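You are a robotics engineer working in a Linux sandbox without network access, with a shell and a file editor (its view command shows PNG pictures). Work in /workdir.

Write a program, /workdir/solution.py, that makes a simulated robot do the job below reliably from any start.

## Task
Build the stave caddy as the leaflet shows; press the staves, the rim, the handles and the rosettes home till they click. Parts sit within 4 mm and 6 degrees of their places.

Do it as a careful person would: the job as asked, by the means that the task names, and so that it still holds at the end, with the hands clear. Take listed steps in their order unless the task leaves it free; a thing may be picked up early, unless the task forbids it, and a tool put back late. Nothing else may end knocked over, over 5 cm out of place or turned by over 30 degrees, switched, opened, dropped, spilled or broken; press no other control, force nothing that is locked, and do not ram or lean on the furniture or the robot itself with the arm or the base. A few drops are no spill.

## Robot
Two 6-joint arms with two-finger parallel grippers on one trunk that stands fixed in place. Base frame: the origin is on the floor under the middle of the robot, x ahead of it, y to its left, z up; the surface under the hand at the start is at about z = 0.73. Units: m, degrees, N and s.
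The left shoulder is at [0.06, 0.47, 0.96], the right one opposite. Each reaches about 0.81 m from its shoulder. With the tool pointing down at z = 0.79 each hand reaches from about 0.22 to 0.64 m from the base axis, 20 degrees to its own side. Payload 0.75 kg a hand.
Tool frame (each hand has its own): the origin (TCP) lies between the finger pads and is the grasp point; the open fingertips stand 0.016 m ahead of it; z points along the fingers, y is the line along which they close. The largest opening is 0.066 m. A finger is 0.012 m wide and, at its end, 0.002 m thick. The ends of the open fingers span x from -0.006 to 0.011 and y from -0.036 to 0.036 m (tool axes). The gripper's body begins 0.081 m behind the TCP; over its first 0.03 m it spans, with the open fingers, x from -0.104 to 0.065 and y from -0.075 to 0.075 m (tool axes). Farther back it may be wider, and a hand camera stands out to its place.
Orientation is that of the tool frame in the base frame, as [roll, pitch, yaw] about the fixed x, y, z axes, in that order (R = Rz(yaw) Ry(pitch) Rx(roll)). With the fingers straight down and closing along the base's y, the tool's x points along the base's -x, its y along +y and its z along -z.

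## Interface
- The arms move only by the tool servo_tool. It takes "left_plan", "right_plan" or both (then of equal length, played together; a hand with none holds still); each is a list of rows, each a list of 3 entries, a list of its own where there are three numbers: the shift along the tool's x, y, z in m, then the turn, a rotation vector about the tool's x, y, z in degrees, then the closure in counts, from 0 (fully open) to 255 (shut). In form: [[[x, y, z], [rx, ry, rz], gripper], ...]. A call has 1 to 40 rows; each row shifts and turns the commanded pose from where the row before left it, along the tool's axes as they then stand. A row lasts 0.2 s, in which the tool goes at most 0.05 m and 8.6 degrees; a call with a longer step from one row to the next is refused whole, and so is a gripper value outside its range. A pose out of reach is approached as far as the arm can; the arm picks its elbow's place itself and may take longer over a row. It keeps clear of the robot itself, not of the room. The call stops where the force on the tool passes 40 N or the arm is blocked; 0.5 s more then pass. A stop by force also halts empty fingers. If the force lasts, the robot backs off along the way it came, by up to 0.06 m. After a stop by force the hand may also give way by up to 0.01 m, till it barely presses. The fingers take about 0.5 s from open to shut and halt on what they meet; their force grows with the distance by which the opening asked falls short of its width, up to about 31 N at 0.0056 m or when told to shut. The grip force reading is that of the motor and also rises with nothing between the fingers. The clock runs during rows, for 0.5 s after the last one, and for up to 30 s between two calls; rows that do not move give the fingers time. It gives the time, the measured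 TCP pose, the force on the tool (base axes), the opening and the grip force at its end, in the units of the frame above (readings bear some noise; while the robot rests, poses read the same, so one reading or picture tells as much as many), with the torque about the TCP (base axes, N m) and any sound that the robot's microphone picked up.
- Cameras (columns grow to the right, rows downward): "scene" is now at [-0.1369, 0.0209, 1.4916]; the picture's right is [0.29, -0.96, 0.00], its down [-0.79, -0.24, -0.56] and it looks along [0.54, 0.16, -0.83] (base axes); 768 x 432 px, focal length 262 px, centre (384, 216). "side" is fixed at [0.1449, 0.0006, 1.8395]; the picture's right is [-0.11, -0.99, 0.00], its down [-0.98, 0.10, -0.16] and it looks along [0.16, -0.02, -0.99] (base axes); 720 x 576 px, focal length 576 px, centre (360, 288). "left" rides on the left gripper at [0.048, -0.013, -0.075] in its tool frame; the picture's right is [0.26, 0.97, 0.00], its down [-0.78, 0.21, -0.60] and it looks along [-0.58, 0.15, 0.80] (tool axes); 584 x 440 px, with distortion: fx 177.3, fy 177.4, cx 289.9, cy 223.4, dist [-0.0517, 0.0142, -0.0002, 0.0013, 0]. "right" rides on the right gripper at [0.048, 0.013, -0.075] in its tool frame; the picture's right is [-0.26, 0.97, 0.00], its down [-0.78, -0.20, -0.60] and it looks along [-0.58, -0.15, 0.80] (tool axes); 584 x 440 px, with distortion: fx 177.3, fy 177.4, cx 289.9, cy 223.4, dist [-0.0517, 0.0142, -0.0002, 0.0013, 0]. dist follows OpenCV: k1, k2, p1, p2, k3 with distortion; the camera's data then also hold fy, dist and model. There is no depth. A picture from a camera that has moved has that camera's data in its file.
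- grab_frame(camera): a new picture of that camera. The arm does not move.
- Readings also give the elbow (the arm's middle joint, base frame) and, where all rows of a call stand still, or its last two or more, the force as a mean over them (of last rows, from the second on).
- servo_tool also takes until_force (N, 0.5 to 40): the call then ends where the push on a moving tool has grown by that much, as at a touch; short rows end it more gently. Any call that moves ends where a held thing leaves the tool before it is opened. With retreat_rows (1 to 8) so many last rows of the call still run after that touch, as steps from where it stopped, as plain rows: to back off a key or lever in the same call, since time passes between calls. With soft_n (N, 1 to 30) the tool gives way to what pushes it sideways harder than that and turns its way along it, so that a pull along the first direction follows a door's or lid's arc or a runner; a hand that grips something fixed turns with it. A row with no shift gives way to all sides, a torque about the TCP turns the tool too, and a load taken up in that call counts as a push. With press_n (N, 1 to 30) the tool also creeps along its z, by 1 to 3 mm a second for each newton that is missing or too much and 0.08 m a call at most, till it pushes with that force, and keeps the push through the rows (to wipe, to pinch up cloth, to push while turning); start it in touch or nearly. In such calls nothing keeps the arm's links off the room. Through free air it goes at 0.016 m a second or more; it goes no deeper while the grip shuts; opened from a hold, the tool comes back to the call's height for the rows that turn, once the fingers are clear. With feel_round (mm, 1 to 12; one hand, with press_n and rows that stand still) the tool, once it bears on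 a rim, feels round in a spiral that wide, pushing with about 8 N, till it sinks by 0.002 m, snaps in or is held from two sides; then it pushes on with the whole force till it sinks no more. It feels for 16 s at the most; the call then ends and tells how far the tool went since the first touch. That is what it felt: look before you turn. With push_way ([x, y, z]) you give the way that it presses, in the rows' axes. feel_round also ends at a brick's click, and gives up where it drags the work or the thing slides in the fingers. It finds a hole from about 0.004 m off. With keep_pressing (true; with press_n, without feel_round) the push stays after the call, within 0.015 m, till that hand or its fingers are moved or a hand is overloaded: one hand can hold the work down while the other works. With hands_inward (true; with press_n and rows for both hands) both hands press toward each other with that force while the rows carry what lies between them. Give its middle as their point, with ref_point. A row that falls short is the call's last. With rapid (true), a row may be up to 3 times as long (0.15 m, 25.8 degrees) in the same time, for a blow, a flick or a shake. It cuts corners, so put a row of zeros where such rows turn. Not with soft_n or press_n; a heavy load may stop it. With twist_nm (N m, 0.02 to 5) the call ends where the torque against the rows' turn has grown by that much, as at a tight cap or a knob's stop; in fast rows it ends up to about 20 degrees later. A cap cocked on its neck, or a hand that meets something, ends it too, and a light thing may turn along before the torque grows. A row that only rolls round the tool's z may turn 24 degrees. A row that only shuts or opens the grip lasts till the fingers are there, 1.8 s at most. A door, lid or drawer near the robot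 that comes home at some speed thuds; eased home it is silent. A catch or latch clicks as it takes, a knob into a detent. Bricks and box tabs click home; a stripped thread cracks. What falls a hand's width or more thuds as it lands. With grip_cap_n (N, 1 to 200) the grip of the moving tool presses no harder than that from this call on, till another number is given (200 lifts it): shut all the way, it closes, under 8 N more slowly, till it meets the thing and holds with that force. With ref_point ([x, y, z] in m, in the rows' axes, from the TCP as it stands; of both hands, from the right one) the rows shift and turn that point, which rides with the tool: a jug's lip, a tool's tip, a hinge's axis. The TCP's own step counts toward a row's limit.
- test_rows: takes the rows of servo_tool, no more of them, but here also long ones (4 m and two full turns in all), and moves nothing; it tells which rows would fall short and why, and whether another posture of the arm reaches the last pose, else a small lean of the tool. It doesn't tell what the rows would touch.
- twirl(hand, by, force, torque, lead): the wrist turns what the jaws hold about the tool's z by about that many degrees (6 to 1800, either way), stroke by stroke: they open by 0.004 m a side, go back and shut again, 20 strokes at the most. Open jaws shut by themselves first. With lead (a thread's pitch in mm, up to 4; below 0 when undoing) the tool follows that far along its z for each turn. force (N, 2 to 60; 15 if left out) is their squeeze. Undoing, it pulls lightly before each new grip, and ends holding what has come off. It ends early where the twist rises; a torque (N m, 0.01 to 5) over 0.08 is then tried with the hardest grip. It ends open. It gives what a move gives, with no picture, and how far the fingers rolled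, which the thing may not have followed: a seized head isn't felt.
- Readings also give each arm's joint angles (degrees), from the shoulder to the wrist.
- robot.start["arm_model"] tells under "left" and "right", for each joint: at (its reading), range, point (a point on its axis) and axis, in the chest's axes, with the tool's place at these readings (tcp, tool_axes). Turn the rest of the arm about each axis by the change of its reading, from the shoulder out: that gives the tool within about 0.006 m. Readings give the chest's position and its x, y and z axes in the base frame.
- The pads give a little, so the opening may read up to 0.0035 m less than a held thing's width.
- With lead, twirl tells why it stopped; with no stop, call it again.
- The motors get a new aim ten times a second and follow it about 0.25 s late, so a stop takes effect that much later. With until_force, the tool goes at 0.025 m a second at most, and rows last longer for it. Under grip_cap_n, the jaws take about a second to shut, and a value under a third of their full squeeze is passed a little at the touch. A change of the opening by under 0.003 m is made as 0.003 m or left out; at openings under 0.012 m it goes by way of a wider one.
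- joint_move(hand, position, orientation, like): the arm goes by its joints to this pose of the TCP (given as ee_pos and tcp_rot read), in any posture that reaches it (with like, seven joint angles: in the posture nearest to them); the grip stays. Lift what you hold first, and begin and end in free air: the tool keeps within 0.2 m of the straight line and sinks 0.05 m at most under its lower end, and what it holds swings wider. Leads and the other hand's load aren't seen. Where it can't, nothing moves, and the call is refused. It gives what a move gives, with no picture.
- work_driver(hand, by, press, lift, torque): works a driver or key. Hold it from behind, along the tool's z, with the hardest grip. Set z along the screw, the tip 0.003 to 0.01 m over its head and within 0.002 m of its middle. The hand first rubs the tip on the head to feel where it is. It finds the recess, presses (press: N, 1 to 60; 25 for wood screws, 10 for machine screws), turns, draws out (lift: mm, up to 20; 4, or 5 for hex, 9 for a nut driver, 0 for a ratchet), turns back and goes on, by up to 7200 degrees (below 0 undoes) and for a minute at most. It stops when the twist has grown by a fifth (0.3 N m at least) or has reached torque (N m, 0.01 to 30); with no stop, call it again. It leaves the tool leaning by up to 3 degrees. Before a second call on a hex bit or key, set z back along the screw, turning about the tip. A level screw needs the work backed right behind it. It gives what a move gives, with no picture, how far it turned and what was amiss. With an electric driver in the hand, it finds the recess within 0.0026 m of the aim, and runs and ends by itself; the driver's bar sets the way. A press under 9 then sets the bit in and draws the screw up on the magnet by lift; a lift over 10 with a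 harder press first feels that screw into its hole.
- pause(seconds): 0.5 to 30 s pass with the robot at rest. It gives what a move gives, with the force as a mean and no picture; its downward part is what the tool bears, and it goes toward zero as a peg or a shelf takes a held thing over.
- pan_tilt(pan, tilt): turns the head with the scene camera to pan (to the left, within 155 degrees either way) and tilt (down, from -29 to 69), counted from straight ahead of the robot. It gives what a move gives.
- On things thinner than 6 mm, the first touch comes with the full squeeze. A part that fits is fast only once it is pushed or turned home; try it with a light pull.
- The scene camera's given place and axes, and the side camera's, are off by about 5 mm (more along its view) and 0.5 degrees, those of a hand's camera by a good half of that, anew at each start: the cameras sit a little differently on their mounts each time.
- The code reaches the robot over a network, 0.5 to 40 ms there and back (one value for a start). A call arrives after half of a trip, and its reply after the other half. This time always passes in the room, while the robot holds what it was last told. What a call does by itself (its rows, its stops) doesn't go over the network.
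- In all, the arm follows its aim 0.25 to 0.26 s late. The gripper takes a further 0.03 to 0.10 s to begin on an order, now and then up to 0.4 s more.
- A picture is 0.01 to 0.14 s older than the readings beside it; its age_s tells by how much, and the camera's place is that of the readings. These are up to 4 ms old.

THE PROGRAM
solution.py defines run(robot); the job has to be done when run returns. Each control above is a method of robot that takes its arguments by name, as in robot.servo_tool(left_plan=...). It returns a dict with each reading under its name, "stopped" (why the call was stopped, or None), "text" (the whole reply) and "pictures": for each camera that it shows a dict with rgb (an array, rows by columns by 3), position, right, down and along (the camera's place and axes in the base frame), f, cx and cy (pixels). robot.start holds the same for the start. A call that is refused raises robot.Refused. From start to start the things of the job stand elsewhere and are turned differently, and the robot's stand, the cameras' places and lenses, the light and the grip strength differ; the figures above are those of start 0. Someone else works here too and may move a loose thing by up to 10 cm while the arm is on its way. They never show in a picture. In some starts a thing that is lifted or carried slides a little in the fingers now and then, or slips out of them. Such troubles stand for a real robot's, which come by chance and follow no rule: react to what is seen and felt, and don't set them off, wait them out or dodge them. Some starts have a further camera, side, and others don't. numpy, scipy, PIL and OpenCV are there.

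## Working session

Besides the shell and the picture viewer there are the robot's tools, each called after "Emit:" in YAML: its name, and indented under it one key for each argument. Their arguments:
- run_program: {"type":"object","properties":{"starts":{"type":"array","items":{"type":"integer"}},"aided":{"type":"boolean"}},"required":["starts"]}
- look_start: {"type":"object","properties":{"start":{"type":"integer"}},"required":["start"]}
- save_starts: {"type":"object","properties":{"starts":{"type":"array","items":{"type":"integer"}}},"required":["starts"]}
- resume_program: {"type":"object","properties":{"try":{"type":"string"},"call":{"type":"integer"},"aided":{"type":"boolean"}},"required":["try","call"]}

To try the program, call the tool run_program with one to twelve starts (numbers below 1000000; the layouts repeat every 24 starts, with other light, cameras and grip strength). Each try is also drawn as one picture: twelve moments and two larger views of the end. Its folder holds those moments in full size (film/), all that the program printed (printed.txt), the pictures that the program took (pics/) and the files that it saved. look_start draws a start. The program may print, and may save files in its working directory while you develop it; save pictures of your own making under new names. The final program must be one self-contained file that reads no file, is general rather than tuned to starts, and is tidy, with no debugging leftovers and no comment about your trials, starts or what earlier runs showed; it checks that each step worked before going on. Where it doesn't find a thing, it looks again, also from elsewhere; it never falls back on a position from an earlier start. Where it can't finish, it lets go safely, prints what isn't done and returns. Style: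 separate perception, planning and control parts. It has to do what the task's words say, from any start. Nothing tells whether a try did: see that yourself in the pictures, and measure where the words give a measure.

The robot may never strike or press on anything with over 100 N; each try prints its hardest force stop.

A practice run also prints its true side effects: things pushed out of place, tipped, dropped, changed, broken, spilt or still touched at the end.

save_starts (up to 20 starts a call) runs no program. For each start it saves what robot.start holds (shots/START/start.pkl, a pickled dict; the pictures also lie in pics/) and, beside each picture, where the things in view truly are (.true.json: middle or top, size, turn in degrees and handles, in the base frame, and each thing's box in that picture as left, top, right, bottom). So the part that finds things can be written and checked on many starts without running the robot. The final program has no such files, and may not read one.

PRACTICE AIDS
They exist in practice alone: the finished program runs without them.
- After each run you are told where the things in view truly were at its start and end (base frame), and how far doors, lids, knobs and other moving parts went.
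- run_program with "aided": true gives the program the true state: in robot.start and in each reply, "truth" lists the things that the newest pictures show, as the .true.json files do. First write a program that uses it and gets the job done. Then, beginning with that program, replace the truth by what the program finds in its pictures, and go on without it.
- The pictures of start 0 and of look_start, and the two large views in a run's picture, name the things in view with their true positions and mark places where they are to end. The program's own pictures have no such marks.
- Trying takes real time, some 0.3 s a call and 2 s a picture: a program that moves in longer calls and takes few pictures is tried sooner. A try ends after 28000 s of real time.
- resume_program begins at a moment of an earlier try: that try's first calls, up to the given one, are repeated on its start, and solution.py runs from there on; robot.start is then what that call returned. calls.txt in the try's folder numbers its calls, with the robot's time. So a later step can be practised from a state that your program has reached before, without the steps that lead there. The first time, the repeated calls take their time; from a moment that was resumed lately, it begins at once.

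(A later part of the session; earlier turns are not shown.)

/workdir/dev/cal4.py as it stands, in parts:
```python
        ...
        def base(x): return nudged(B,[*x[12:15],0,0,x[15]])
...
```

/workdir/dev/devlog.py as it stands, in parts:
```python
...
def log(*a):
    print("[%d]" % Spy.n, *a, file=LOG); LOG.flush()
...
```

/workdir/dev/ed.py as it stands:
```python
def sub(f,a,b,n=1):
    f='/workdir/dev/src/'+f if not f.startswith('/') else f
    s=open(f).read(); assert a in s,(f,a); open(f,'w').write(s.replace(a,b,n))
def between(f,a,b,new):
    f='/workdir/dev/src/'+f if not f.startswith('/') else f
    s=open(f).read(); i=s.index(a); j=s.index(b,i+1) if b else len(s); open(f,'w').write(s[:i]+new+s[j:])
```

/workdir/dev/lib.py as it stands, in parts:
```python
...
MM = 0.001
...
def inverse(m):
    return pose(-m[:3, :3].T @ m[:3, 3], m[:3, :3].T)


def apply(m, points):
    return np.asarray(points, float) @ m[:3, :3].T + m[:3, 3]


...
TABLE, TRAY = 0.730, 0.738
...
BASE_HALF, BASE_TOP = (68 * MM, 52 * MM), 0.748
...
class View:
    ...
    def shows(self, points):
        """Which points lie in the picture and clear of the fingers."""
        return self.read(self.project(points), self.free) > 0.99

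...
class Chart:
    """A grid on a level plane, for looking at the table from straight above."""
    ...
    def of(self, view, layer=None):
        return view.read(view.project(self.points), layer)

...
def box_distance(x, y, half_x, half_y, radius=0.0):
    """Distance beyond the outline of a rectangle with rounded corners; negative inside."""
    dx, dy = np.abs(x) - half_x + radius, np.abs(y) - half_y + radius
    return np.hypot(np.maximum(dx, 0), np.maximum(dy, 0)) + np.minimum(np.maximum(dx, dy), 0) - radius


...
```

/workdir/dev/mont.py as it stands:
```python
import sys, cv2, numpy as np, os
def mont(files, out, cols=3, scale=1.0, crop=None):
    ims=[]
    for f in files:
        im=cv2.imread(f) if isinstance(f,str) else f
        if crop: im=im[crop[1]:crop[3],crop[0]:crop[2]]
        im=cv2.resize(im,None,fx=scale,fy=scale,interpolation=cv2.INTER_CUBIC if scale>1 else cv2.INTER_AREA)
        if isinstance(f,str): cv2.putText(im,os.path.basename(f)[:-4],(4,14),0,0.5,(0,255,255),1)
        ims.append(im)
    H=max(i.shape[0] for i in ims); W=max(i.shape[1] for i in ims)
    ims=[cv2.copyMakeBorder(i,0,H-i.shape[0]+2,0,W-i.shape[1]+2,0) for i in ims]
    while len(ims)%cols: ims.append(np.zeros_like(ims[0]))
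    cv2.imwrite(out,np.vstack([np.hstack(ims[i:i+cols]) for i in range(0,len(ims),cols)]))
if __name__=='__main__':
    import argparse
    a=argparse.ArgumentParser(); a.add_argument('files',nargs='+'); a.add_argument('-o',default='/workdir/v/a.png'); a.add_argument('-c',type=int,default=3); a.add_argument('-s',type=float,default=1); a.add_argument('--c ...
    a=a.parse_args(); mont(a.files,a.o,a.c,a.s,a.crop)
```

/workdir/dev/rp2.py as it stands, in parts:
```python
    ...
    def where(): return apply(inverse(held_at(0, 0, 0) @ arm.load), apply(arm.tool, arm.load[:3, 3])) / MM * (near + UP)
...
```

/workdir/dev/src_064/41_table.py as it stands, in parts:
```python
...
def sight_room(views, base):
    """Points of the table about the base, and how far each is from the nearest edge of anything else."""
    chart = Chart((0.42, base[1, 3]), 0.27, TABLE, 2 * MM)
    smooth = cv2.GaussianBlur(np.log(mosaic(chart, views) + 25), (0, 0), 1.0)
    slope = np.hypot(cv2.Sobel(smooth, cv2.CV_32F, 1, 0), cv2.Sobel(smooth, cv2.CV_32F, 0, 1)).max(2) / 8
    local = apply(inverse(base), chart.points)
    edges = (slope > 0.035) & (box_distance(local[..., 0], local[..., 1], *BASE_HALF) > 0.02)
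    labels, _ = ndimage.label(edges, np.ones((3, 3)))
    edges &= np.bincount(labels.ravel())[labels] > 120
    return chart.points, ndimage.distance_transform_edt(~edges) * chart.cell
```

```bash
cd /workdir/dev; cat src/60_plan.py; cat q18.py; cat ed.py; cat x7.py; cat mres.sh
```

```text
# ======================================================================================
# Planning
# ======================================================================================

SAFE_HEIGHT, TOP_HEIGHT = 0.875, 0.91
FINGERTIP = 16.6 * MM
# Cross-sections of a finger: z, the span of x, and the span of y from its inner face (mm).
FINGER_SECTIONS = np.array([(16.6, -6, 6, 0, 2), (5, -7, 10, 0, 7), (-10, -12, 14, 2, 14), (-26, -18, 18, 4, 22),
                            (-45, -25, 27, 6, 30), (-65, -30, 27, 6, 42)])
# The gripper's rail, its camera and what stands out behind: spans of x, y and z (mm).
BODY_BOXES = [((-30, 30), (-75, 75), (-111, -81)), ((0, 68), (-36, 36), (-120, -72)),
              ((-104, 0), (-36, 36), (-120, -81)), ((-45, 45), (-45, 45), (-220, -120))]


@functools.lru_cache(None)
def hand_points(width):
    """Points on the surface of a hand with this opening, in the tool frame."""
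    points = []
    for z in np.r_[np.linspace(16.6, -14, 9), -20, -26, -35, -45, -55, -65]:
        x0, x1, y0, y1 = (np.interp(-z, -FINGER_SECTIONS[:, 0], column) for column in FINGER_SECTIONS.T[1:])
        ring = [(x0, y0), (x0, (y0 + y1) / 2), (0.5 * x0, y1), (0, y1), (0.5 * x1, y1), (x1, (y0 + y1) / 2), (x1, y0), (0, y0)]
        points += [(x, side * (y + width / MM / 2), z) for x, y in ring for side in (-1, 1)]
    for box in BODY_BOXES:
        points += itertools.product(*(np.linspace(low, high, int((high - low) / 16) + 2) for low, high in box))
    return np.array(points) * MM


class Block:
    """Something to keep clear of: an upright prism with rounded corners, hollow if it has a wall."""

    def __init__(self, place, half, top, radius=0.0, wall=None):
        self.inward, self.half, self.top, self.radius, self.wall = inverse(place), half, top, radius, wall

    def distance(self, points):
        local = apply(self.inward, points)
        aside = box_distance(local[..., 0], local[..., 1], *self.half, self.radius)
        if self.wall:
            aside = np.abs(aside + self.wall / 2) - self.wall / 2
        above = points[..., 2] - self.top
        return np.hypot(np.maximum(aside, 0), np.maximum(above, 0)) + np.minimum(np.maximum(aside, above), 0)


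def post(point, radius, top):
    return Block(pose(point), (radius, radius), top, radius)


def surroundings(place):
    """Things as high as a band, which may lie anywhere at some distance from a place."""
    return Block(levelled(place, 0), (1, 1), TRAY + BAND_HEIGHT, 1, 0.9)


PLATFORM = Block(pose(), (PLATFORM_EDGE, 0.7), 0.845)


def clearance(tool, width, blocks):
    points = apply(tool, hand_points(width))
    return min(block.distance(points).min() for block in [PLATFORM, *blocks])


def ease(chain, tool, width, blocks=(), lift=0.0):
    """How well a pose suits the arm, also when lifted: up to 1 with reach and room to spare, below 0 without."""
    reach = min(chain.margin(tool), chain.margin(shifted(tool, lift * UP)), 10) / 10
    if reach < -1:
        return reach - 10
    room = min(clearance(tool, width, blocks) / (6 * MM), 1)
    return 0.8 * min(reach, room) + 0.1 * (reach + room)


def best_transfer(chain, grips, width, starts, ends):
    """The easiest way to take a part from one place to another.

    grips are tool poses in the part's frame, each with a price. starts and ends each hold the part's
    poses that are as good as one another, the blocks there and the lift needed.
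    Returns the ease, the grip and the part's poses at the start and at the end.
    """
    plans = []
    for grip, price in grips:
        chosen = [max(((ease(chain, place @ grip, width, blocks, lift) - 0.05 * twist(chain, place @ grip), place)
                       for place in places), key=lambda choice: choice[0]) for places, blocks, lift in (starts, ends)]
        eases = [choice[0] for choice in chosen]
        plans.append((0.8 * min(eases) + 0.1 * sum(eases) - price, grip, chosen[0][1], chosen[1][1]))
    return max(plans, key=lambda plan: plan[0])


def twist(chain, tool):
    """How far the wrist is rolled, in quarter turns."""
    return np.abs(chain.solve(tool)[[3, 5]]).sum() / 90


def either_way(place):
    return [place, place @ flat_pose(0, 0, 0, 180)]


def any_way(place):
    return [place @ flat_pose(0, 0, 0, yaw) for yaw in range(0, 360, 10)]


def grip_at(place, rotation, point):
    """The tool pose with this rotation that has a point of the tool at a place."""
    return pose(place - rotation @ point, rotation)


def lowest_corner(lean):
    """The fingertips' lowest point in a hand that leans."""
    return np.array([6 * MM * np.clip(lean / 3, -1, 1), 0, FINGERTIP])


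def viewpoint(chain, target, distance, turn=0.0, lean=0.0, side=0.0, floor=SAFE_HEIGHT):
    """A tool pose from which the camera has the target in its clear view; None if there is none."""
    out = bearing(target - chain.shoulder)
    for back, extra in itertools.product((0, 0.03, 0.06, 0.1), sorted(range(-32, 60, 4), key=lambda e: abs(e - 1))):
        rotation = from_rotvec(side * heading(out)) @ hand_down(out + turn, lean + extra, out)
        eye = target - (distance + back) * rotation @ unit([-0.1, 0, 1])
        tool = pose(eye - rotation @ chain.mount()[:3, 3], rotation)
        if tool[2, 3] > floor and eye[0] > 0.2 and chain.margin(tool) > 3:
            return tool
    return None


def work_spot(points, room, base):
    """Where both arms reach the base best, a spot farther out for turning it on the way, and a clearing behind."""
    labels, _ = ndimage.label(room > 0.04)
    own = labels == labels.ravel()[np.linalg.norm((points - base[:3, 3])[..., :2], axis=-1).argmin()]

    def nearest(ideal, wanted):
        cost = np.linalg.norm(points[..., :2] - ideal, axis=-1) + 3 * np.maximum(wanted - room, 0) + ~own
        return flat_pose(*points.reshape(-1, 3)[cost.argmin(), :2], BASE_TOP, -10)

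    spot = nearest((0.31, -0.02), 0.072)
    return spot, nearest(spot[:2, 3] + (0.09, 0), 0.088), levelled(nearest(spot[:2, 3] + (0.17, 0), 0.06), TABLE)[:3, 3]


def plan_haul(chain, start, end):
    """Merit, grip and opening for hauling the base by two fingertips set into two of its holes."""
    plans = []
    for (a, b), lean in itertools.product(itertools.permutations(STAVE_HOLES, 2), (41, 36, 31)):
        width = round(np.linalg.norm(b - a) - 2 * MM, 4)
        if 0.03 < width < 0.06:
            grip = grip_at((a + b) / 2, hand_down(bearing(b - a) - 90, lean), lowest_corner(lean))
            tools = [blend(start, end, share) @ grip for share in (0, 0.5, 1)]
            worst = min(ease(chain, tool, width, lift=0.03) for tool in tools)
            price = (41 - lean) / 40 + 0.3 * (width < 0.05) + 0.1 * max(twist(chain, tool) for tool in tools)
            plans.append((min(worst, 0.6) - price, grip, width))
    return max(plans, key=lambda plan: plan[0])


def pad_grips(shifts=(0, -12, 12, -24, 24), leans=range(-30, 31, 6)):
    """Grips across the pad's width, with the fingertips just above its underside."""
    return [(grip_at(np.array([x, 0, 3]) * MM, hand_down(0, lean), lowest_corner(lean)), abs(lean) / 150 + abs(x) / 100)
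            for x in shifts for lean in leans]


def roomier_place(chain, pad, blocks):
    """A pose near by to which the pad can be slid, and at which it can be gripped."""
    def merit(change):
        end = moved(pad, change)
        swept = np.vstack([apply(blend(pad, end, share), PAD_CORE[0]) for share in (0.5, 1)])
        room = min(block.distance(swept).min() for block in blocks)
        easy = max(ease(chain, place @ grip, OPEN, blocks, 0.06) for place in either_way(end) for grip, _ in pad_grips([0], (-18, 0, 18)))
        return min(easy, 0.9) + min(room / 0.01 - 1, 0) - np.hypot(*change[:2]) / 200 - abs(change[2]) / 150

    return moved(pad, max(itertools.product((0, 25, 50, 75), range(-60, 61, 30), range(-60, 61, 30)), key=merit))


def plan_slide(chain, start, end, blocks):
    """Grip, opening and lean for sliding the pad from one pose to another with both fingertips on its top."""
    def merit(plan):
        grip, width, _ = plan
        return 20 * width + sum(min(ease(chain, place @ grip, width, blocks, 0.03), 0.7) - 0.15 * twist(chain, place @ grip)
                                for place in (start, end))

    return max(((grip_at(PAD_THICKNESS * UP, hand_down(yaw, lean), lowest_corner(lean)), width, lean)
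                for yaw in range(0, 360, 15) for lean in range(-40, 21, 10) for width in (0.02, 0.032, 0.044)), key=merit)


def band_grips(shifts):
    """Grips of a band's long wall that come between two staves and have its nearer end under the camera."""
    return [(grip_at(np.array([x + shift, 48, -1]) * MM, hand_down(yaw, lean), lowest_corner(lean) * [0.5, 0, 1]), abs(lean) / 100)
            for x, yaw in ((-18, 0), (18, 180)) for shift in shifts for lean in range(-32, 41, 8)]


def plan_hooking(chain, band, blocks, ends):
    """best_transfer for a band, with reach left for rolling the hand about the gripped wall.

    A tilted band is taken by its higher long wall, and rather towards its lower end.
    """
    def plan(place):
        grips = [(grip, price - min(chain.margin(place @ about_wall(12) @ grip), 0) / 10 + 80 * place[2, 0] * grip[0, 3])
                 for grip, price in band_grips((0, -4, 4) if tilt_of(band) > 4 else [0])]
        return best_transfer(chain, grips, 0.022, ([place], blocks, 0.1), ends)

    return max((plan(place) for place in either_way(band) if place[2, 1] > -0.15), key=lambda found: found[0])


def rim_grips():
    """Grips across a bar of the rim, rather a long one, with the fingertips just above its underside."""
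    return [(grip_at(np.array([x, y, -9]) * MM, hand_down(yaw + back, lean), lowest_corner(lean)), abs(lean) / 100 + price)
            for x, y, yaw, price in ((0, 40.5, 0, 0), (56, 0, 90, 0.5)) for back in (0, 180) for lean in range(-32, 41, 8)]


def handle_grips():
    """Grips of a handle's faces, with the fingertips just above its underside."""
    return [(grip_at(4 * MM * UP, hand_down(0, lean), lowest_corner(lean)), abs(lean) / 100) for lean in range(-24, 33, 8)]


def rosette_grips():
    """Grips across a rosette's petals."""
    return [(grip_at((ROSETTE_PIN + 3 * MM) * UP, hand_down(0, lean), lowest_corner(lean) * [0.5, 0, 1]), abs(lean) / 100)
            for lean in range(-24, 33, 8)]


def tipped_grips():
    """Grips from above across the petals of a rosette that has tipped over."""
    return [(grip_at(16 * MM * UP, spin(1, -ROSETTE_TIPPED) @ hand_down(yaw, lean), (0, 0, FINGERTIP - 6 * MM)), abs(lean) / 100)
            for yaw in (0, 180) for lean in range(-16, 33, 8)]


def level_ways(place):
    """The turns of a round part about its axis at which the fingers close on it horizontally."""
    return [way for way in any_way(place) if abs(way[2, 1]) < 0.1]


def handy_places(chain, part, spots, grips, width, blocks):
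    """The best few of the poses at which a part can be laid down on these spots, for taking it by one of these grips."""
    places = [pose(spot, spin(2, yaw) @ part[:3, :3]) for spot in spots for yaw in range(0, 360, 45)]
    return sorted(places, key=lambda place: -max(ease(chain, way @ grip, width, blocks, 0.06) - price
                                                 for way in level_ways(place) for grip, price in grips))[:8]


def stave_grip(chain, stations):
    """Tool poses, with one lean, for holding a stave by its top; stations hold top, opening, blocks and lift."""
    plans = []
    for lean in range(10, 46, 5):
        chosen = []
        for top, width, blocks, lift in stations:
            tools = [(pose(top - 5 * MM * UP, hand_down(bearing(top - chain.shoulder) + turn, lean)), abs(turn) / 150)
                     for turn in range(-36, 37, 9)]
            chosen.append(max(((ease(chain, tool, width, blocks, lift) - price, tool) for tool, price in tools),
                              key=lambda choice: choice[0]))
        plans.append((min(choice[0] for choice in chosen) - abs(lean - 15) / 100, [choice[1] for choice in chosen]))
    return max(plans, key=lambda plan: plan[0])


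def lying_grip(along, lean, yaw=0):
    """A grip across a lying stave, before the fingertips have gone down beside it."""
    return grip_at(np.array([along, 0, 0.5]) * MM, hand_down(yaw, lean), lowest_corner(lean))


def end_grips():
    """Grips of a lying stave's top from beyond it, by which the hand can stand it up."""
    return [(lying_grip(along, lean), (lean + 39) / 80 + (38 - along) / 60) for along in (38, 32) for lean in (-39, -35, -31)]


def cross_grips():
    """Grips anywhere along a lying stave, rather near its middle."""
    return [(lying_grip(along, lean, yaw), abs(lean) / 150 + abs(along) / 300)
            for along in range(-39, 40, 13) for lean in range(-30, 31, 15) for yaw in (0, 180)]


def stave_beds(chain, spots, blocks):
    """The best few of the poses at which a stave can be laid down on these spots, for taking it by its top."""
    def merit(place):
        room = min(block.distance(apply(place, STAVE_AXIS)).min() for block in blocks)
        return min(room / 0.02, 1) + 0.5 * max(ease(chain, way @ end_grips()[1][0], 0.02, blocks, 0.1) for way in either_way(place))

    return sorted((flat_pose(*spot + STAVE_RADIUS * UP, yaw) for spot in spots for yaw in range(0, 180, 20)), key=merit)[-3:]


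def easiest(chain, tools, width, blocks=(), lift=0.06):
    """Of some tool poses, the one that suits the arm best."""
    return max(tools, key=lambda tool: ease(chain, tool, width, blocks, lift) - 0.15 * twist(chain, tool))


def holding_pose(chain, top, load, blocks):
    """The tool pose for holding a stave upright with its top at a place."""
    tools = [flat_pose(*top - STAVE_LENGTH * UP, yaw) @ inverse(load) for yaw in range(0, 360, 9)]
    return easiest(chain, tools, 0.02, blocks, 0.11)


def tapping_pose(chain, point, blocks):
    """The tool pose for pressing on a point with the shut fingertips, and the point of the tool that presses."""
    out = bearing(point - chain.shoulder)
    plans = []
    for turn, lean in itertools.product(range(-60, 61, 15), range(0, 41, 8)):
        tip = lowest_corner(lean) * [0.6, 0, 1]
        tool = grip_at(point, hand_down(out + turn, lean), tip)
        easy = ease(chain, shifted(tool, 6 * MM * UP), 0.0, blocks, 0.03)
        plans.append((easy - 0.15 * twist(chain, tool) - lean / 150, tool, tip))
    return max(plans, key=lambda plan: plan[0])[1:]
from off import *
import sys
ims=[]
for r in sys.argv[1:]:
    R=rec(r); L=open(rundir(r)+'/log.txt').read().split('\n'); n0=int([l for l in L if '] spot' in l][0].split(']')[0][1:])
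    j=ck(r,min(int(f.split('_')[-1][:-4]) for f in glob.glob(rundir(r)+'/ck_*')))
    ds=[d for d in R['views'] if d['n']<n0][:-2]
    views=[load(r,d,getattr(j,d['hand']).chain) for d in ds]
    l=[l for l in L if '] base [' in l][0].split('base [')[1].replace(']','').split(); base=flat_pose(float(l[0]),float(l[1]),BASE_TOP,float(l[2]))
    pts,room=sight_room(views,base); ch=Chart((0.42, base[1, 3]), 0.27, TABLE, 2 * MM)
    im=bgr(mosaic(ch,views)); im[room==0]=(0,0,255); im[(room>0.04)&(room<0.043)]=(0,255,0)
    s,f,c=work_spot(pts,room,base); print(r,s[:2,3],f[:2,3],c)
    ims.append(cv2.resize(np.ascontiguousarray(im.transpose(1,0,2)[::-1,::-1]),None,fx=1.7,fy=1.7))
mont(ims,'/workdir/v/a.png',3,1)
def sub(f,a,b,n=1):
    f='/workdir/dev/src/'+f if not f.startswith('/') else f
    s=open(f).read(); assert a in s,(f,a); open(f,'w').write(s.replace(a,b,n))
def between(f,a,b,new):
    f='/workdir/dev/src/'+f if not f.startswith('/') else f
    s=open(f).read(); i=s.index(a); j=s.index(b,i+1) if b else len(s); open(f,'w').write(s[:i]+new+s[j:])

DROP = [None]
_rows_to = Arm.rows_to
def rows_to(self, aim, eased):
    rows = _rows_to(self, aim, eased)
    if DROP[0] is not None and self.closure == 255:
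        for row in rows:
            DROP[0] -= 1
            if DROP[0] < 0: row[2] = 190
        if DROP[0] < 0:
            log("DROPPING at", self.command[:3, 3]); DROP[0] = None; self.closure = 190
    return rows
Arm.rows_to = rows_to
def lying(): return [(t["centre"], t["yaw"], t["tilt"]) for t in things("stave") if t["centre"][2] < 0.78 or t["tilt"] > 5]
_seek = Job.seek_stave
def seek_stave(self):
    checkpoint(self, "seek")
    try: return _seek(self)
    finally:
        b = things("base"); log("TRUTH lying", lying(), "offset", b and self.places["base"][:2, 3] - b[0]["centre"][:2])
Job.seek_stave = seek_stave
def lost(job):
    job.__dict__.setdefault("clearing", np.array([*job.places["base"][:2, 3] + (0.17, 0), TABLE]))
    job.slot = np.flatnonzero(~job.racked)[-1]; job.hole = job.free_holes()[-1]
    job.persist(job.right, job.take_stave, job.put_stave, job.stave_sits); job.mind_pad(job.right)
def inject(job, seed, slots):
    rng = np.random.default_rng(seed); done = set(); _put = Job.put_stave; _push = Job.push_home
    def put_stave(self, arm):
        if self.slot in slots and self.slot not in done:
            done.add(self.slot); DROP[0] = int(rng.integers(2, 26))
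        try: _put(self, arm)
        finally: DROP[0] = None
    Job.put_stave = put_stave
#!/bin/bash
# usage: mres.sh "CASES list" [extra scripts]
cd /workdir/dev; echo "CASES = $1" > ckname.py; shift; ./build.sh devlog.py ckname.py "$@" multi.py && python -c "import lib"
```

```bash
cd /workdir/dev; cat off.py; cat src/49_fallen.py; ls /workdir/runs | tail -40; df -h /workdir | tail -1
```

```text
from lib import *
import pickle,json,glob,os,time
np.set_printoptions(suppress=True,linewidth=220,precision=2)
def rundir(r): return r if os.path.isdir(r) else sorted(glob.glob(f'/workdir/runs/{r}*'))[0]
import functools
@functools.lru_cache(64)
def rec(r):
    R=pickle.load(open(rundir(r)+'/rec.pkl','rb'))
    for h in ('left','right'):
        fs=sorted((f for f in glob.glob(f'{rundir(r)}/pics/*_{h}.png') if not os.path.basename(f).startswith('000')),key=lambda f:int(os.path.basename(f).split('_')[0]))
        vs=[d for d in R['views'] if d['hand']==h]
        for d,f in zip(vs[::-1],fs[::-1]): d['file']=f
    return R
LENS=dict(f=177.3,fy=177.4,cx=289.9,cy=223.4,dist=[-0.0517,0.0142,-0.0002,0.0013,0])
import geo
_p=geo.start(0)['pictures']['right']; LENS={k:_p[k] for k in LENS}
def chain_of(d):
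    ch=Chain(d['hand']); ch.offsets=d['offsets']; ch.mount_error=d['mount']; return ch
def load(r,d,ch=None):
    rgb=cv2.imread(d['file'])[...,::-1]
    ch=ch or chain_of(d)
    v=View(dict(LENS,rgb=rgb),ch.true_pose(d['joints'])@ch.mount(),d['joints'],d['width']); mask_fingers(v,ch.mount()); (d["width"]>0.06 and mask_platform(v)); v.n=d['n']; v.truth=d.get('truth'); v.chain=ch; v.hand=d['hand']
    return v
def getview(r,n,ch=None): return load(r,[d for d in rec(r)['views'] if d['n']==n][0],ch)
def bgr(v): return np.ascontiguousarray(np.clip(v.rgb if hasattr(v,'rgb') else v,0,255).astype(np.uint8)[...,::-1])
def draw(v,pts=(),scale=2,colour=(0,255,0),im=None,r=1):
    if im is None: im=cv2.resize(bgr(v),None,fx=scale,fy=scale,interpolation=cv2.INTER_CUBIC)
    for u in v.project(np.asarray(pts).reshape(-1,3)) if len(pts) else []:
        if np.abs(u).max()<2000: cv2.circle(im,tuple(int(round(c*16)) for c in (u+0.5)*scale-0.5),r*16,colour,-1,cv2.LINE_AA,4)
    return im
def ortho(v,frame,hx,hy,res=0.25e-3):
    xs=np.arange(-hx,hx,res)+res/2; ys=np.arange(-hy,hy,res)+res/2
    P=np.stack(np.broadcast_arrays(xs[None,:],-ys[:,None],0.),-1)
    u=v.project(apply(frame,P)).astype(np.float32)
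    return cv2.remap(bgr(v),u,None,cv2.INTER_CUBIC)
from mont import mont
def things(name,truth): return [t for t in truth or [] if name in t['name']]
import lib as _lib
class _U(pickle.Unpickler):
    def persistent_load(self,i): return None
    def find_class(self,m,n): return getattr(_lib,n) if hasattr(_lib,n) and isinstance(getattr(_lib,n),type) and not m.startswith(('numpy','scipy')) else super().find_class(m,n)
def ck(r,n): return _U(open(rundir(r)+'/ck_%d.pkl'%n,'rb')).load()


def woodiness(view):
    """How much each pixel has the colour of a stave, from 0 to 1."""
    if "wood" not in view.cache:
        red, green, blue = np.moveaxis(np.log(view.rgb + 15), -1, 0)
        view.cache["wood"] = np.clip((red - blue - 0.25) / 0.2, 0, 1) * np.clip((2 * green - red - blue) / 0.08 + 0.8, 0, 1)
    return view.cache["wood"]


def lying_pose(middle, axis):
    across = unit(np.cross(UP, axis))
    return pose(middle, np.column_stack([axis, across, np.cross(axis, across)]))


def lying_guesses(view, middle, half, count=5):
    """Poses at which the view may show a lying stave: two edges with wood between them, which do not run on."""
    chart, maps = Chart(middle, half, TRAY + 0.012, 1.5 * MM), []
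    wood, yaws = chart.of(view, woodiness(view)), np.arange(0, 180, 4)

    def mean_along(layer, yaw, aside, near=0.0, far=0.042):
        line = chart.stencil(lambda x, y: (near <= abs(x)) * (abs(x) < far) * np.clip(1 - abs(y - aside) / chart.cell, 0, 1), 0.07, yaw)
        return cv2.filter2D(layer, -1, line / line.sum(), borderType=cv2.BORDER_CONSTANT)

    for yaw in yaws:
        edges = edge_strength(view, chart.points, heading(yaw))[0].astype(np.float32)
        sides, beyond = (np.array([mean_along(edges, yaw, side * STAVE_RADIUS, *span) for side in (-1, 1)]) for span in ((), (0.054, 0.068)))
        maps.append((0.7 * sides.min(0) + 0.3 * sides.mean(0) - 0.3 * np.maximum(beyond.min(0), 0)) * mean_along(wood, yaw, 0))
    best, which, found = np.max(maps, 0), np.argmax(maps, 0), []
    while len(found) < count and best.max() > 0.12:
        cell = np.unravel_index(best.argmax(), best.shape)
        found.append(flat_pose(*chart.points[cell], yaws[which[cell]]))
        best[(np.abs(apply(inverse(found[-1]), chart.points)) < (0.05, 0.008, 1)).all(-1)] = 0
    return found


def stave_signs(view, middles, axes):
    """Signs, each from 0 to 1, that staves have these middles and axes, and the share of each stave that is in view."""
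    middles, axes = middles[:, None], axes[:, None]
    centres = middles + np.r_[-53, -42:43:7, 53][:, None] * MM * axes
    sight, clear = middles - view.eye, view.shows(centres)
    side = unit(np.cross(axes, sight))
    core, left, right = (np.log(view.read(view.project(centres + aside * MM * side)) + 15) for aside in (0, -3.3, 3.3))
    steps, pairs = np.linalg.norm(np.diff(core, axis=1), axis=-1), clear[:, 1:] & clear[:, :-1]

    def mean(values, shown=clear[:, 1:-1]):
        return (values * shown).sum(-1) / np.maximum(shown.sum(-1), 1)

    sides = mean(*cord_edges(view, centres[:, 1:-1], axes, STAVE_RADIUS))
    out = np.array([[-1], [-1], [1], [1]]) * axes
    tips = middles + STAVE_LENGTH / 2 * out + 1.3 * MM * np.array([[-1], [1], [-1], [1]]) * side
    tips -= 2.5 * MM * np.cross(side, axes) * np.sign((out * sight).sum(-1, keepdims=True))
    outline = 0.6 * sides.min(0) + 0.2 * sides.mean(0) + 0.2 * mean(*edge_strength(view, tips, side))
    wood = mean(view.read(view.project(centres[:, 1:-1]), woodiness(view)))
    rounded = mean(np.clip((core - (left + right) / 2).mean(-1)[:, 1:-1] / 0.12 + 0.3, 0, 1))
    even = mean(1 / (1 + (steps[:, 1:-1] / 0.15) ** 2), pairs[:, 1:-1])
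    ending = np.where(pairs[:, [0, -1]], np.minimum(steps[:, [0, -1]] / 0.3, 1), 0.5).min(1)
    return outline, wood, rounded, even, ending, clear[:, 1:-1].mean(1)


def stave_likeness(views, middles, axes):
    """How much the views show staves with these middles and axes; about 0.4 for a real one."""
    signs = np.array([stave_signs(view, middles, axes) for view in views])
    shares = signs[:, -1:]
    outline, *others = (signs[:, :-1] * shares).sum(0) / np.maximum(shares.sum(0), 0.6 * len(views))
    return outline * np.prod(0.3 + 0.7 * np.array(others), 0)


def fit_lying_stave(views, guess, rises=range(-16, 41, 4), slides=range(-20, 21, 4)):
    """The pose of a lying or leaning stave, and its likeness, from a guess that suits the first view.

    Each end may be higher by one of the rises, and the whole may be farther along by one of the slides (mm).
    """
    ends = apply(guess, np.outer((-1, 1), (0.045, 0, 0)))
    rays = (ends - views[0].eye) / (ends - views[0].eye)[:, 2:]
    trials = np.array(list(itertools.product(rises, rises, slides))) * MM
    tips = ends + trials[:, :2, None] * rays
    axes = unit(tips[:, 1] - tips[:, 0])
    middles = tips.mean(1) + trials[:, 2:] * axes
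    best = stave_likeness(views, middles, axes).argmax()
    start = lying_pose(middles[best], axes[best])

    def staves(changes):
        return apply(start, changes[:, :3] * MM), unit(np.insert(changes[:, 3:], 0, 48, axis=1)) @ start[:3, :3].T

    change, likeness = climb(lambda changes: stave_likeness(views, *staves(changes)), np.zeros(5), (2.5, 1.5, 1.5, 1.5, 1.5), 4)
    return lying_pose(*np.squeeze(staves(change[None]))), likeness
063_start45
063_start47
063_start49
063_start51
063_start52
063_start54
063_start58
063_start62
064_start48
064_start50
064_start53
064_start55
064_start56
064_start57
064_start59
064_start60
064_start61
064_start63
064_start64
064_start65
065_start56
066_start65
067_start55
068_start50
069_start50
070_start55
071_start66
071_start67
071_start68
071_start69
071_start70
071_start71
071_start73
071_start75
071_start76
071_start78
071_start82
071_start83
072_start70
073_start73
/dev/vda        252G  7.9G   74G  10% /
```

```bash
cd /workdir/dev; cat > /tmp/e.py <<'EOF'
from ed import *
sub("41_table.py","*BASE_HALF) > 0.02)","*BASE_HALF) > 0.032)")
EOF
./py /tmp/e.py; ./build.sh; ./py q18.py 071_start76 071_start71 071_start66 071_start67 071_start68 071_start69
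```

```text
071_start76 [ 0.35 -0.01] [0.44 0.01] [ 0.52 -0.01  0.73]
071_start71 [ 0.34 -0.05] [ 0.46 -0.01] [ 0.51 -0.05  0.73]
071_start66 [0.36 0.01] [0.45 0.02] [0.53 0.01 0.73]
071_start67 [ 0.35 -0.02] [ 0.44 -0.02] [ 0.52 -0.02  0.73]
071_start68 [ 0.31 -0.02] [ 0.4  -0.03] [ 0.48 -0.02  0.73]
071_start69 [ 0.36 -0.02] [ 0.45 -0.02] [ 0.53 -0.02  0.73]
```

View /workdir/v/a.png

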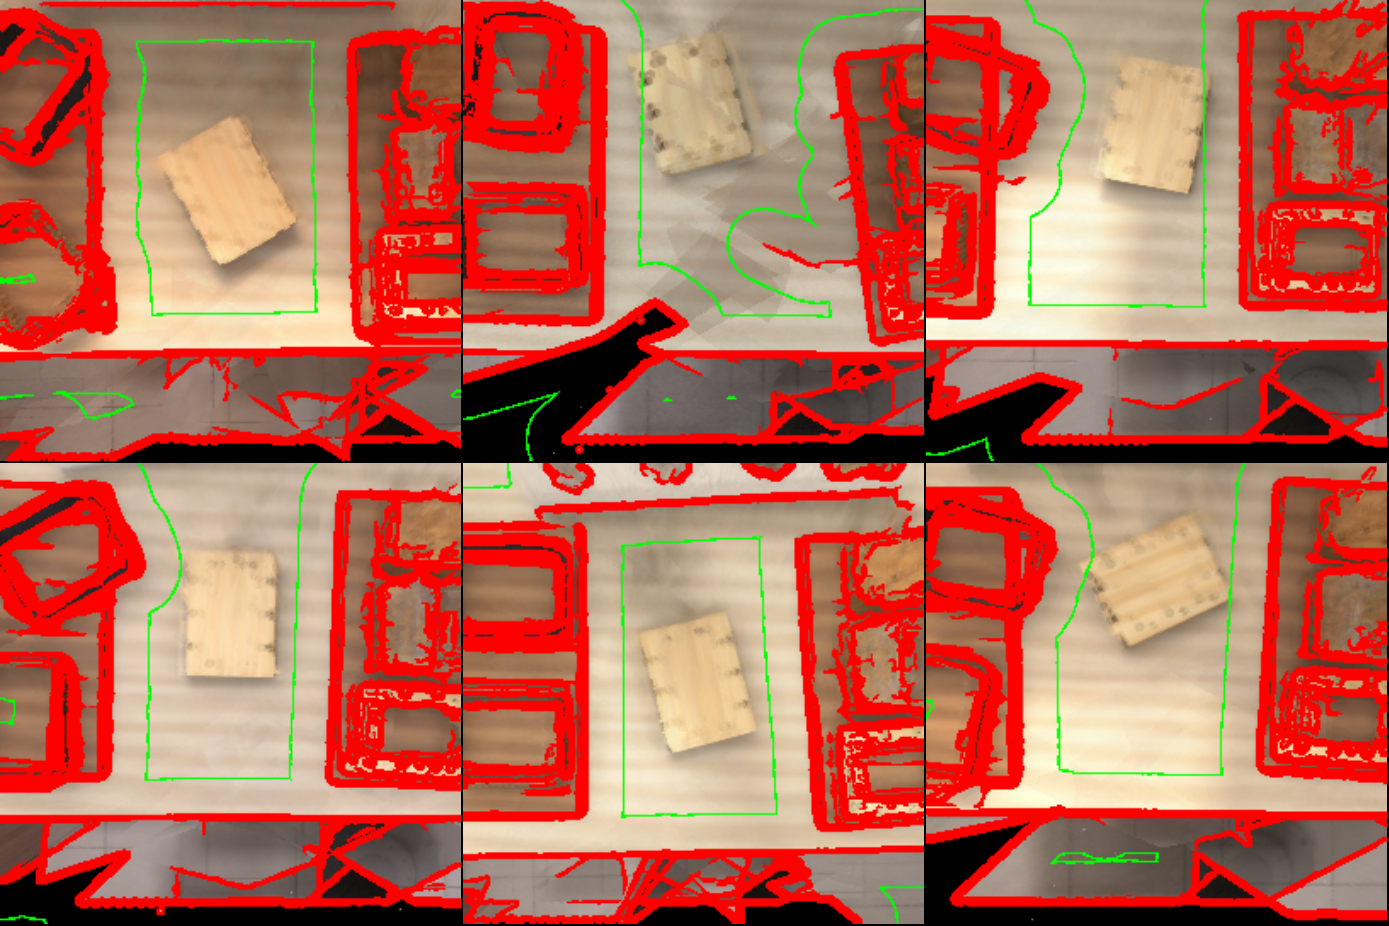

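```bash
cd /workdir/dev; grep -n "mosaic" src/*.py; cat > /tmp/e.py <<'EOF'
from ed import *
between("41_table.py","def mosaic(",None,'''def sight_room(views, base):
    """Points of the table about the base, and how far each is from the nearest edge that most views show of anything else."""
    chart, slopes = Chart((0.42, base[1, 3]), 0.27, TABLE, 2 * MM), []
    for view in views:
        smooth = cv2.GaussianBlur(np.log(chart.of(view) + 25), (0, 0), 1.0)
        slope = np.hypot(cv2.Sobel(smooth, cv2.CV_32F, 1, 0), cv2.Sobel(smooth, cv2.CV_32F, 0, 1)).max(2) / 8
        shown = ndimage.binary_erosion(view.shows(chart.points), iterations=4)
        slopes.append(np.ma.array(cv2.dilate(slope, np.ones((3, 3))), mask=~shown))
    local = apply(inverse(base), chart.points)
    edges = (np.ma.median(np.ma.array(slopes), 0) > 0.04).filled(False) & (box_distance(local[..., 0], local[..., 1], *BASE_HALF) > 0.032)
    labels, _ = ndimage.label(edges, np.ones((3, 3)))
    edges &= np.bincount(labels.ravel())[labels] > 250
    return chart.points, ndimage.distance_transform_edt(~edges) * chart.cell
''')
EOF
./py /tmp/e.py; ./build.sh; cat > /tmp/ins.txt <<'EOF'
def mosaic(chart, views):
    layers = np.array([np.where(view.shows(chart.points)[..., None], chart.of(view), np.nan) for view in views])
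    layers[0][np.isnan(layers).all(0)] = 0
    return np.nanmedian(layers, 0).astype(np.float32)
EOF
sed -i '2r /tmp/ins.txt' q18.py; sed -i "s/fx=1.7,fy=1.7/fx=1.25,fy=1.25/; s/'\/workdir\/v\/a.png',3,1/'\/workdir\/v\/a.png',4,1/" q18.py; ./py q18.py 071_start76 071_start71 071_start66 071_start67 071_start68 071_start69 071_start70 071_start73 071_start75 071_start78 071_start82 071_start83
```

```text
src/41_table.py:7:def mosaic(chart, views):
src/41_table.py:17:    smooth = cv2.GaussianBlur(np.log(mosaic(chart, views) + 25), (0, 0), 1.0)
071_start76 [ 0.36 -0.01] [0.45 0.01] [ 0.53 -0.01  0.73]
071_start71 [ 0.35 -0.02] [ 0.44 -0.02] [ 0.52 -0.02  0.73]
071_start66 [0.36 0.01] [0.45 0.02] [0.53 0.01 0.73]
071_start67 [ 0.35 -0.02] [ 0.44 -0.02] [ 0.52 -0.02  0.73]
071_start68 [ 0.31 -0.02] [ 0.4  -0.04] [ 0.48 -0.02  0.73]
071_start69 [ 0.36 -0.02] [ 0.45 -0.02] [ 0.53 -0.02  0.73]
071_start70 [ 0.31 -0.02] [ 0.4  -0.02] [ 0.48 -0.02  0.73]
071_start73 [0.31 0.01] [0.4  0.03] [0.48 0.01 0.73]
071_start75 [0.32 0.02] [0.41 0.03] [0.49 0.02 0.73]
071_start78 [ 0.31 -0.02] [ 0.4  -0.02] [ 0.48 -0.02  0.73]
071_start82 [0.32 0.01] [0.41 0.03] [0.49 0.01 0.73]
071_start83 [ 0.31 -0.02] [ 0.4  -0.02] [ 0.48 -0.02  0.73]
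```

View /workdir/v/a.png

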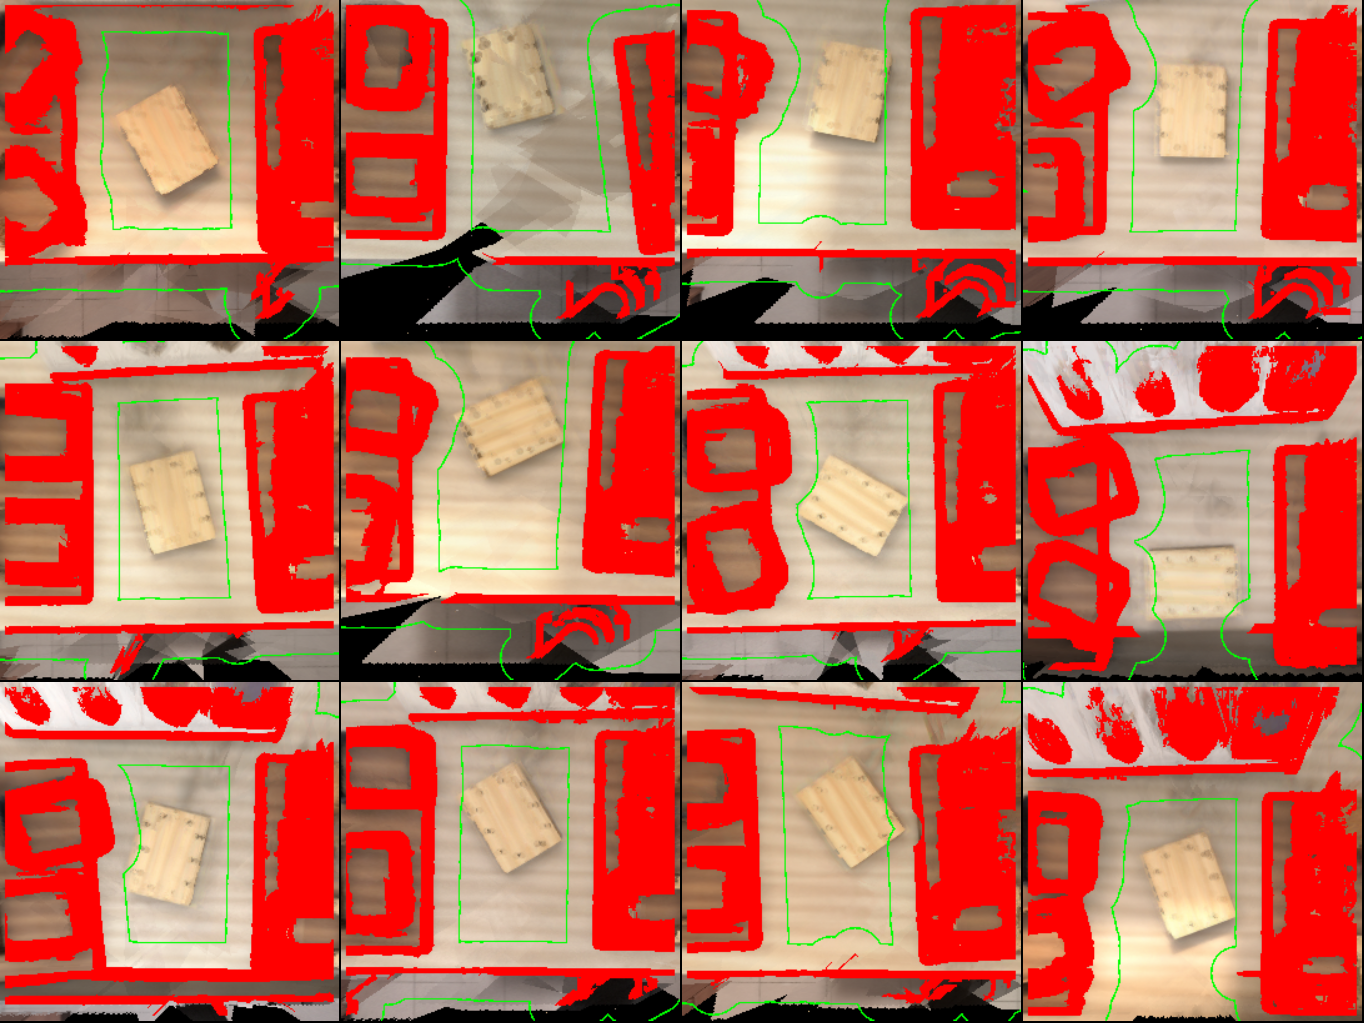

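```bash
cd /workdir/dev; cat > /tmp/e.py <<'EOF'
from ed import *
sub("41_table.py","""    local = apply(inverse(base), chart.points)
    edges = (np.ma.median(np.ma.array(slopes), 0) > 0.04).filled(False) & (box_distance(local[..., 0], local[..., 1], *BASE_HALF) > 0.032)
""","""    beyond = box_distance(*np.moveaxis(apply(inverse(base), chart.points), -1, 0)[:2], *BASE_HALF)
    edges = np.ma.median(np.ma.array(slopes), 0).filled(0) > np.select([beyond > 0.032, beyond > 0.018], [0.04, 0.07], np.inf)
""")
EOF
./py /tmp/e.py; ./build.sh;  ./py q18.py 071_start76 071_start73 071_start82 071_start83 064_start48 064_start50 064_start53 064_start55 064_start56 064_start57 064_start59 064_start60
```

```text
071_start76 [ 0.36 -0.01] [0.45 0.01] [ 0.53 -0.01  0.73]
071_start73 [0.31 0.01] [0.4  0.03] [0.48 0.01 0.73]
071_start82 [0.32 0.01] [0.41 0.03] [0.49 0.01 0.73]
071_start83 [ 0.31 -0.02] [ 0.4  -0.02] [ 0.48 -0.02  0.73]
064_start48 [ 0.31 -0.02] [ 0.4  -0.02] [ 0.48 -0.02  0.73]
064_start50 [ 0.31 -0.02] [ 0.4  -0.01] [ 0.48 -0.02  0.73]
064_start53 [ 0.36 -0.02] [ 0.45 -0.02] [ 0.53 -0.02  0.73]
064_start55 [ 0.31 -0.02] [ 0.4  -0.02] [ 0.48 -0.02  0.73]
064_start56 [0.31 0.02] [0.4  0.04] [0.48 0.02 0.73]
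064_start57 [ 0.41 -0.02] [ 0.5  -0.02] [ 0.58 -0.02  0.73]
064_start59 [ 0.31 -0.02] [ 0.4  -0.02] [ 0.48 -0.02  0.73]
064_start60 [ 0.31 -0.02] [ 0.4  -0.03] [ 0.48 -0.02  0.73]
```

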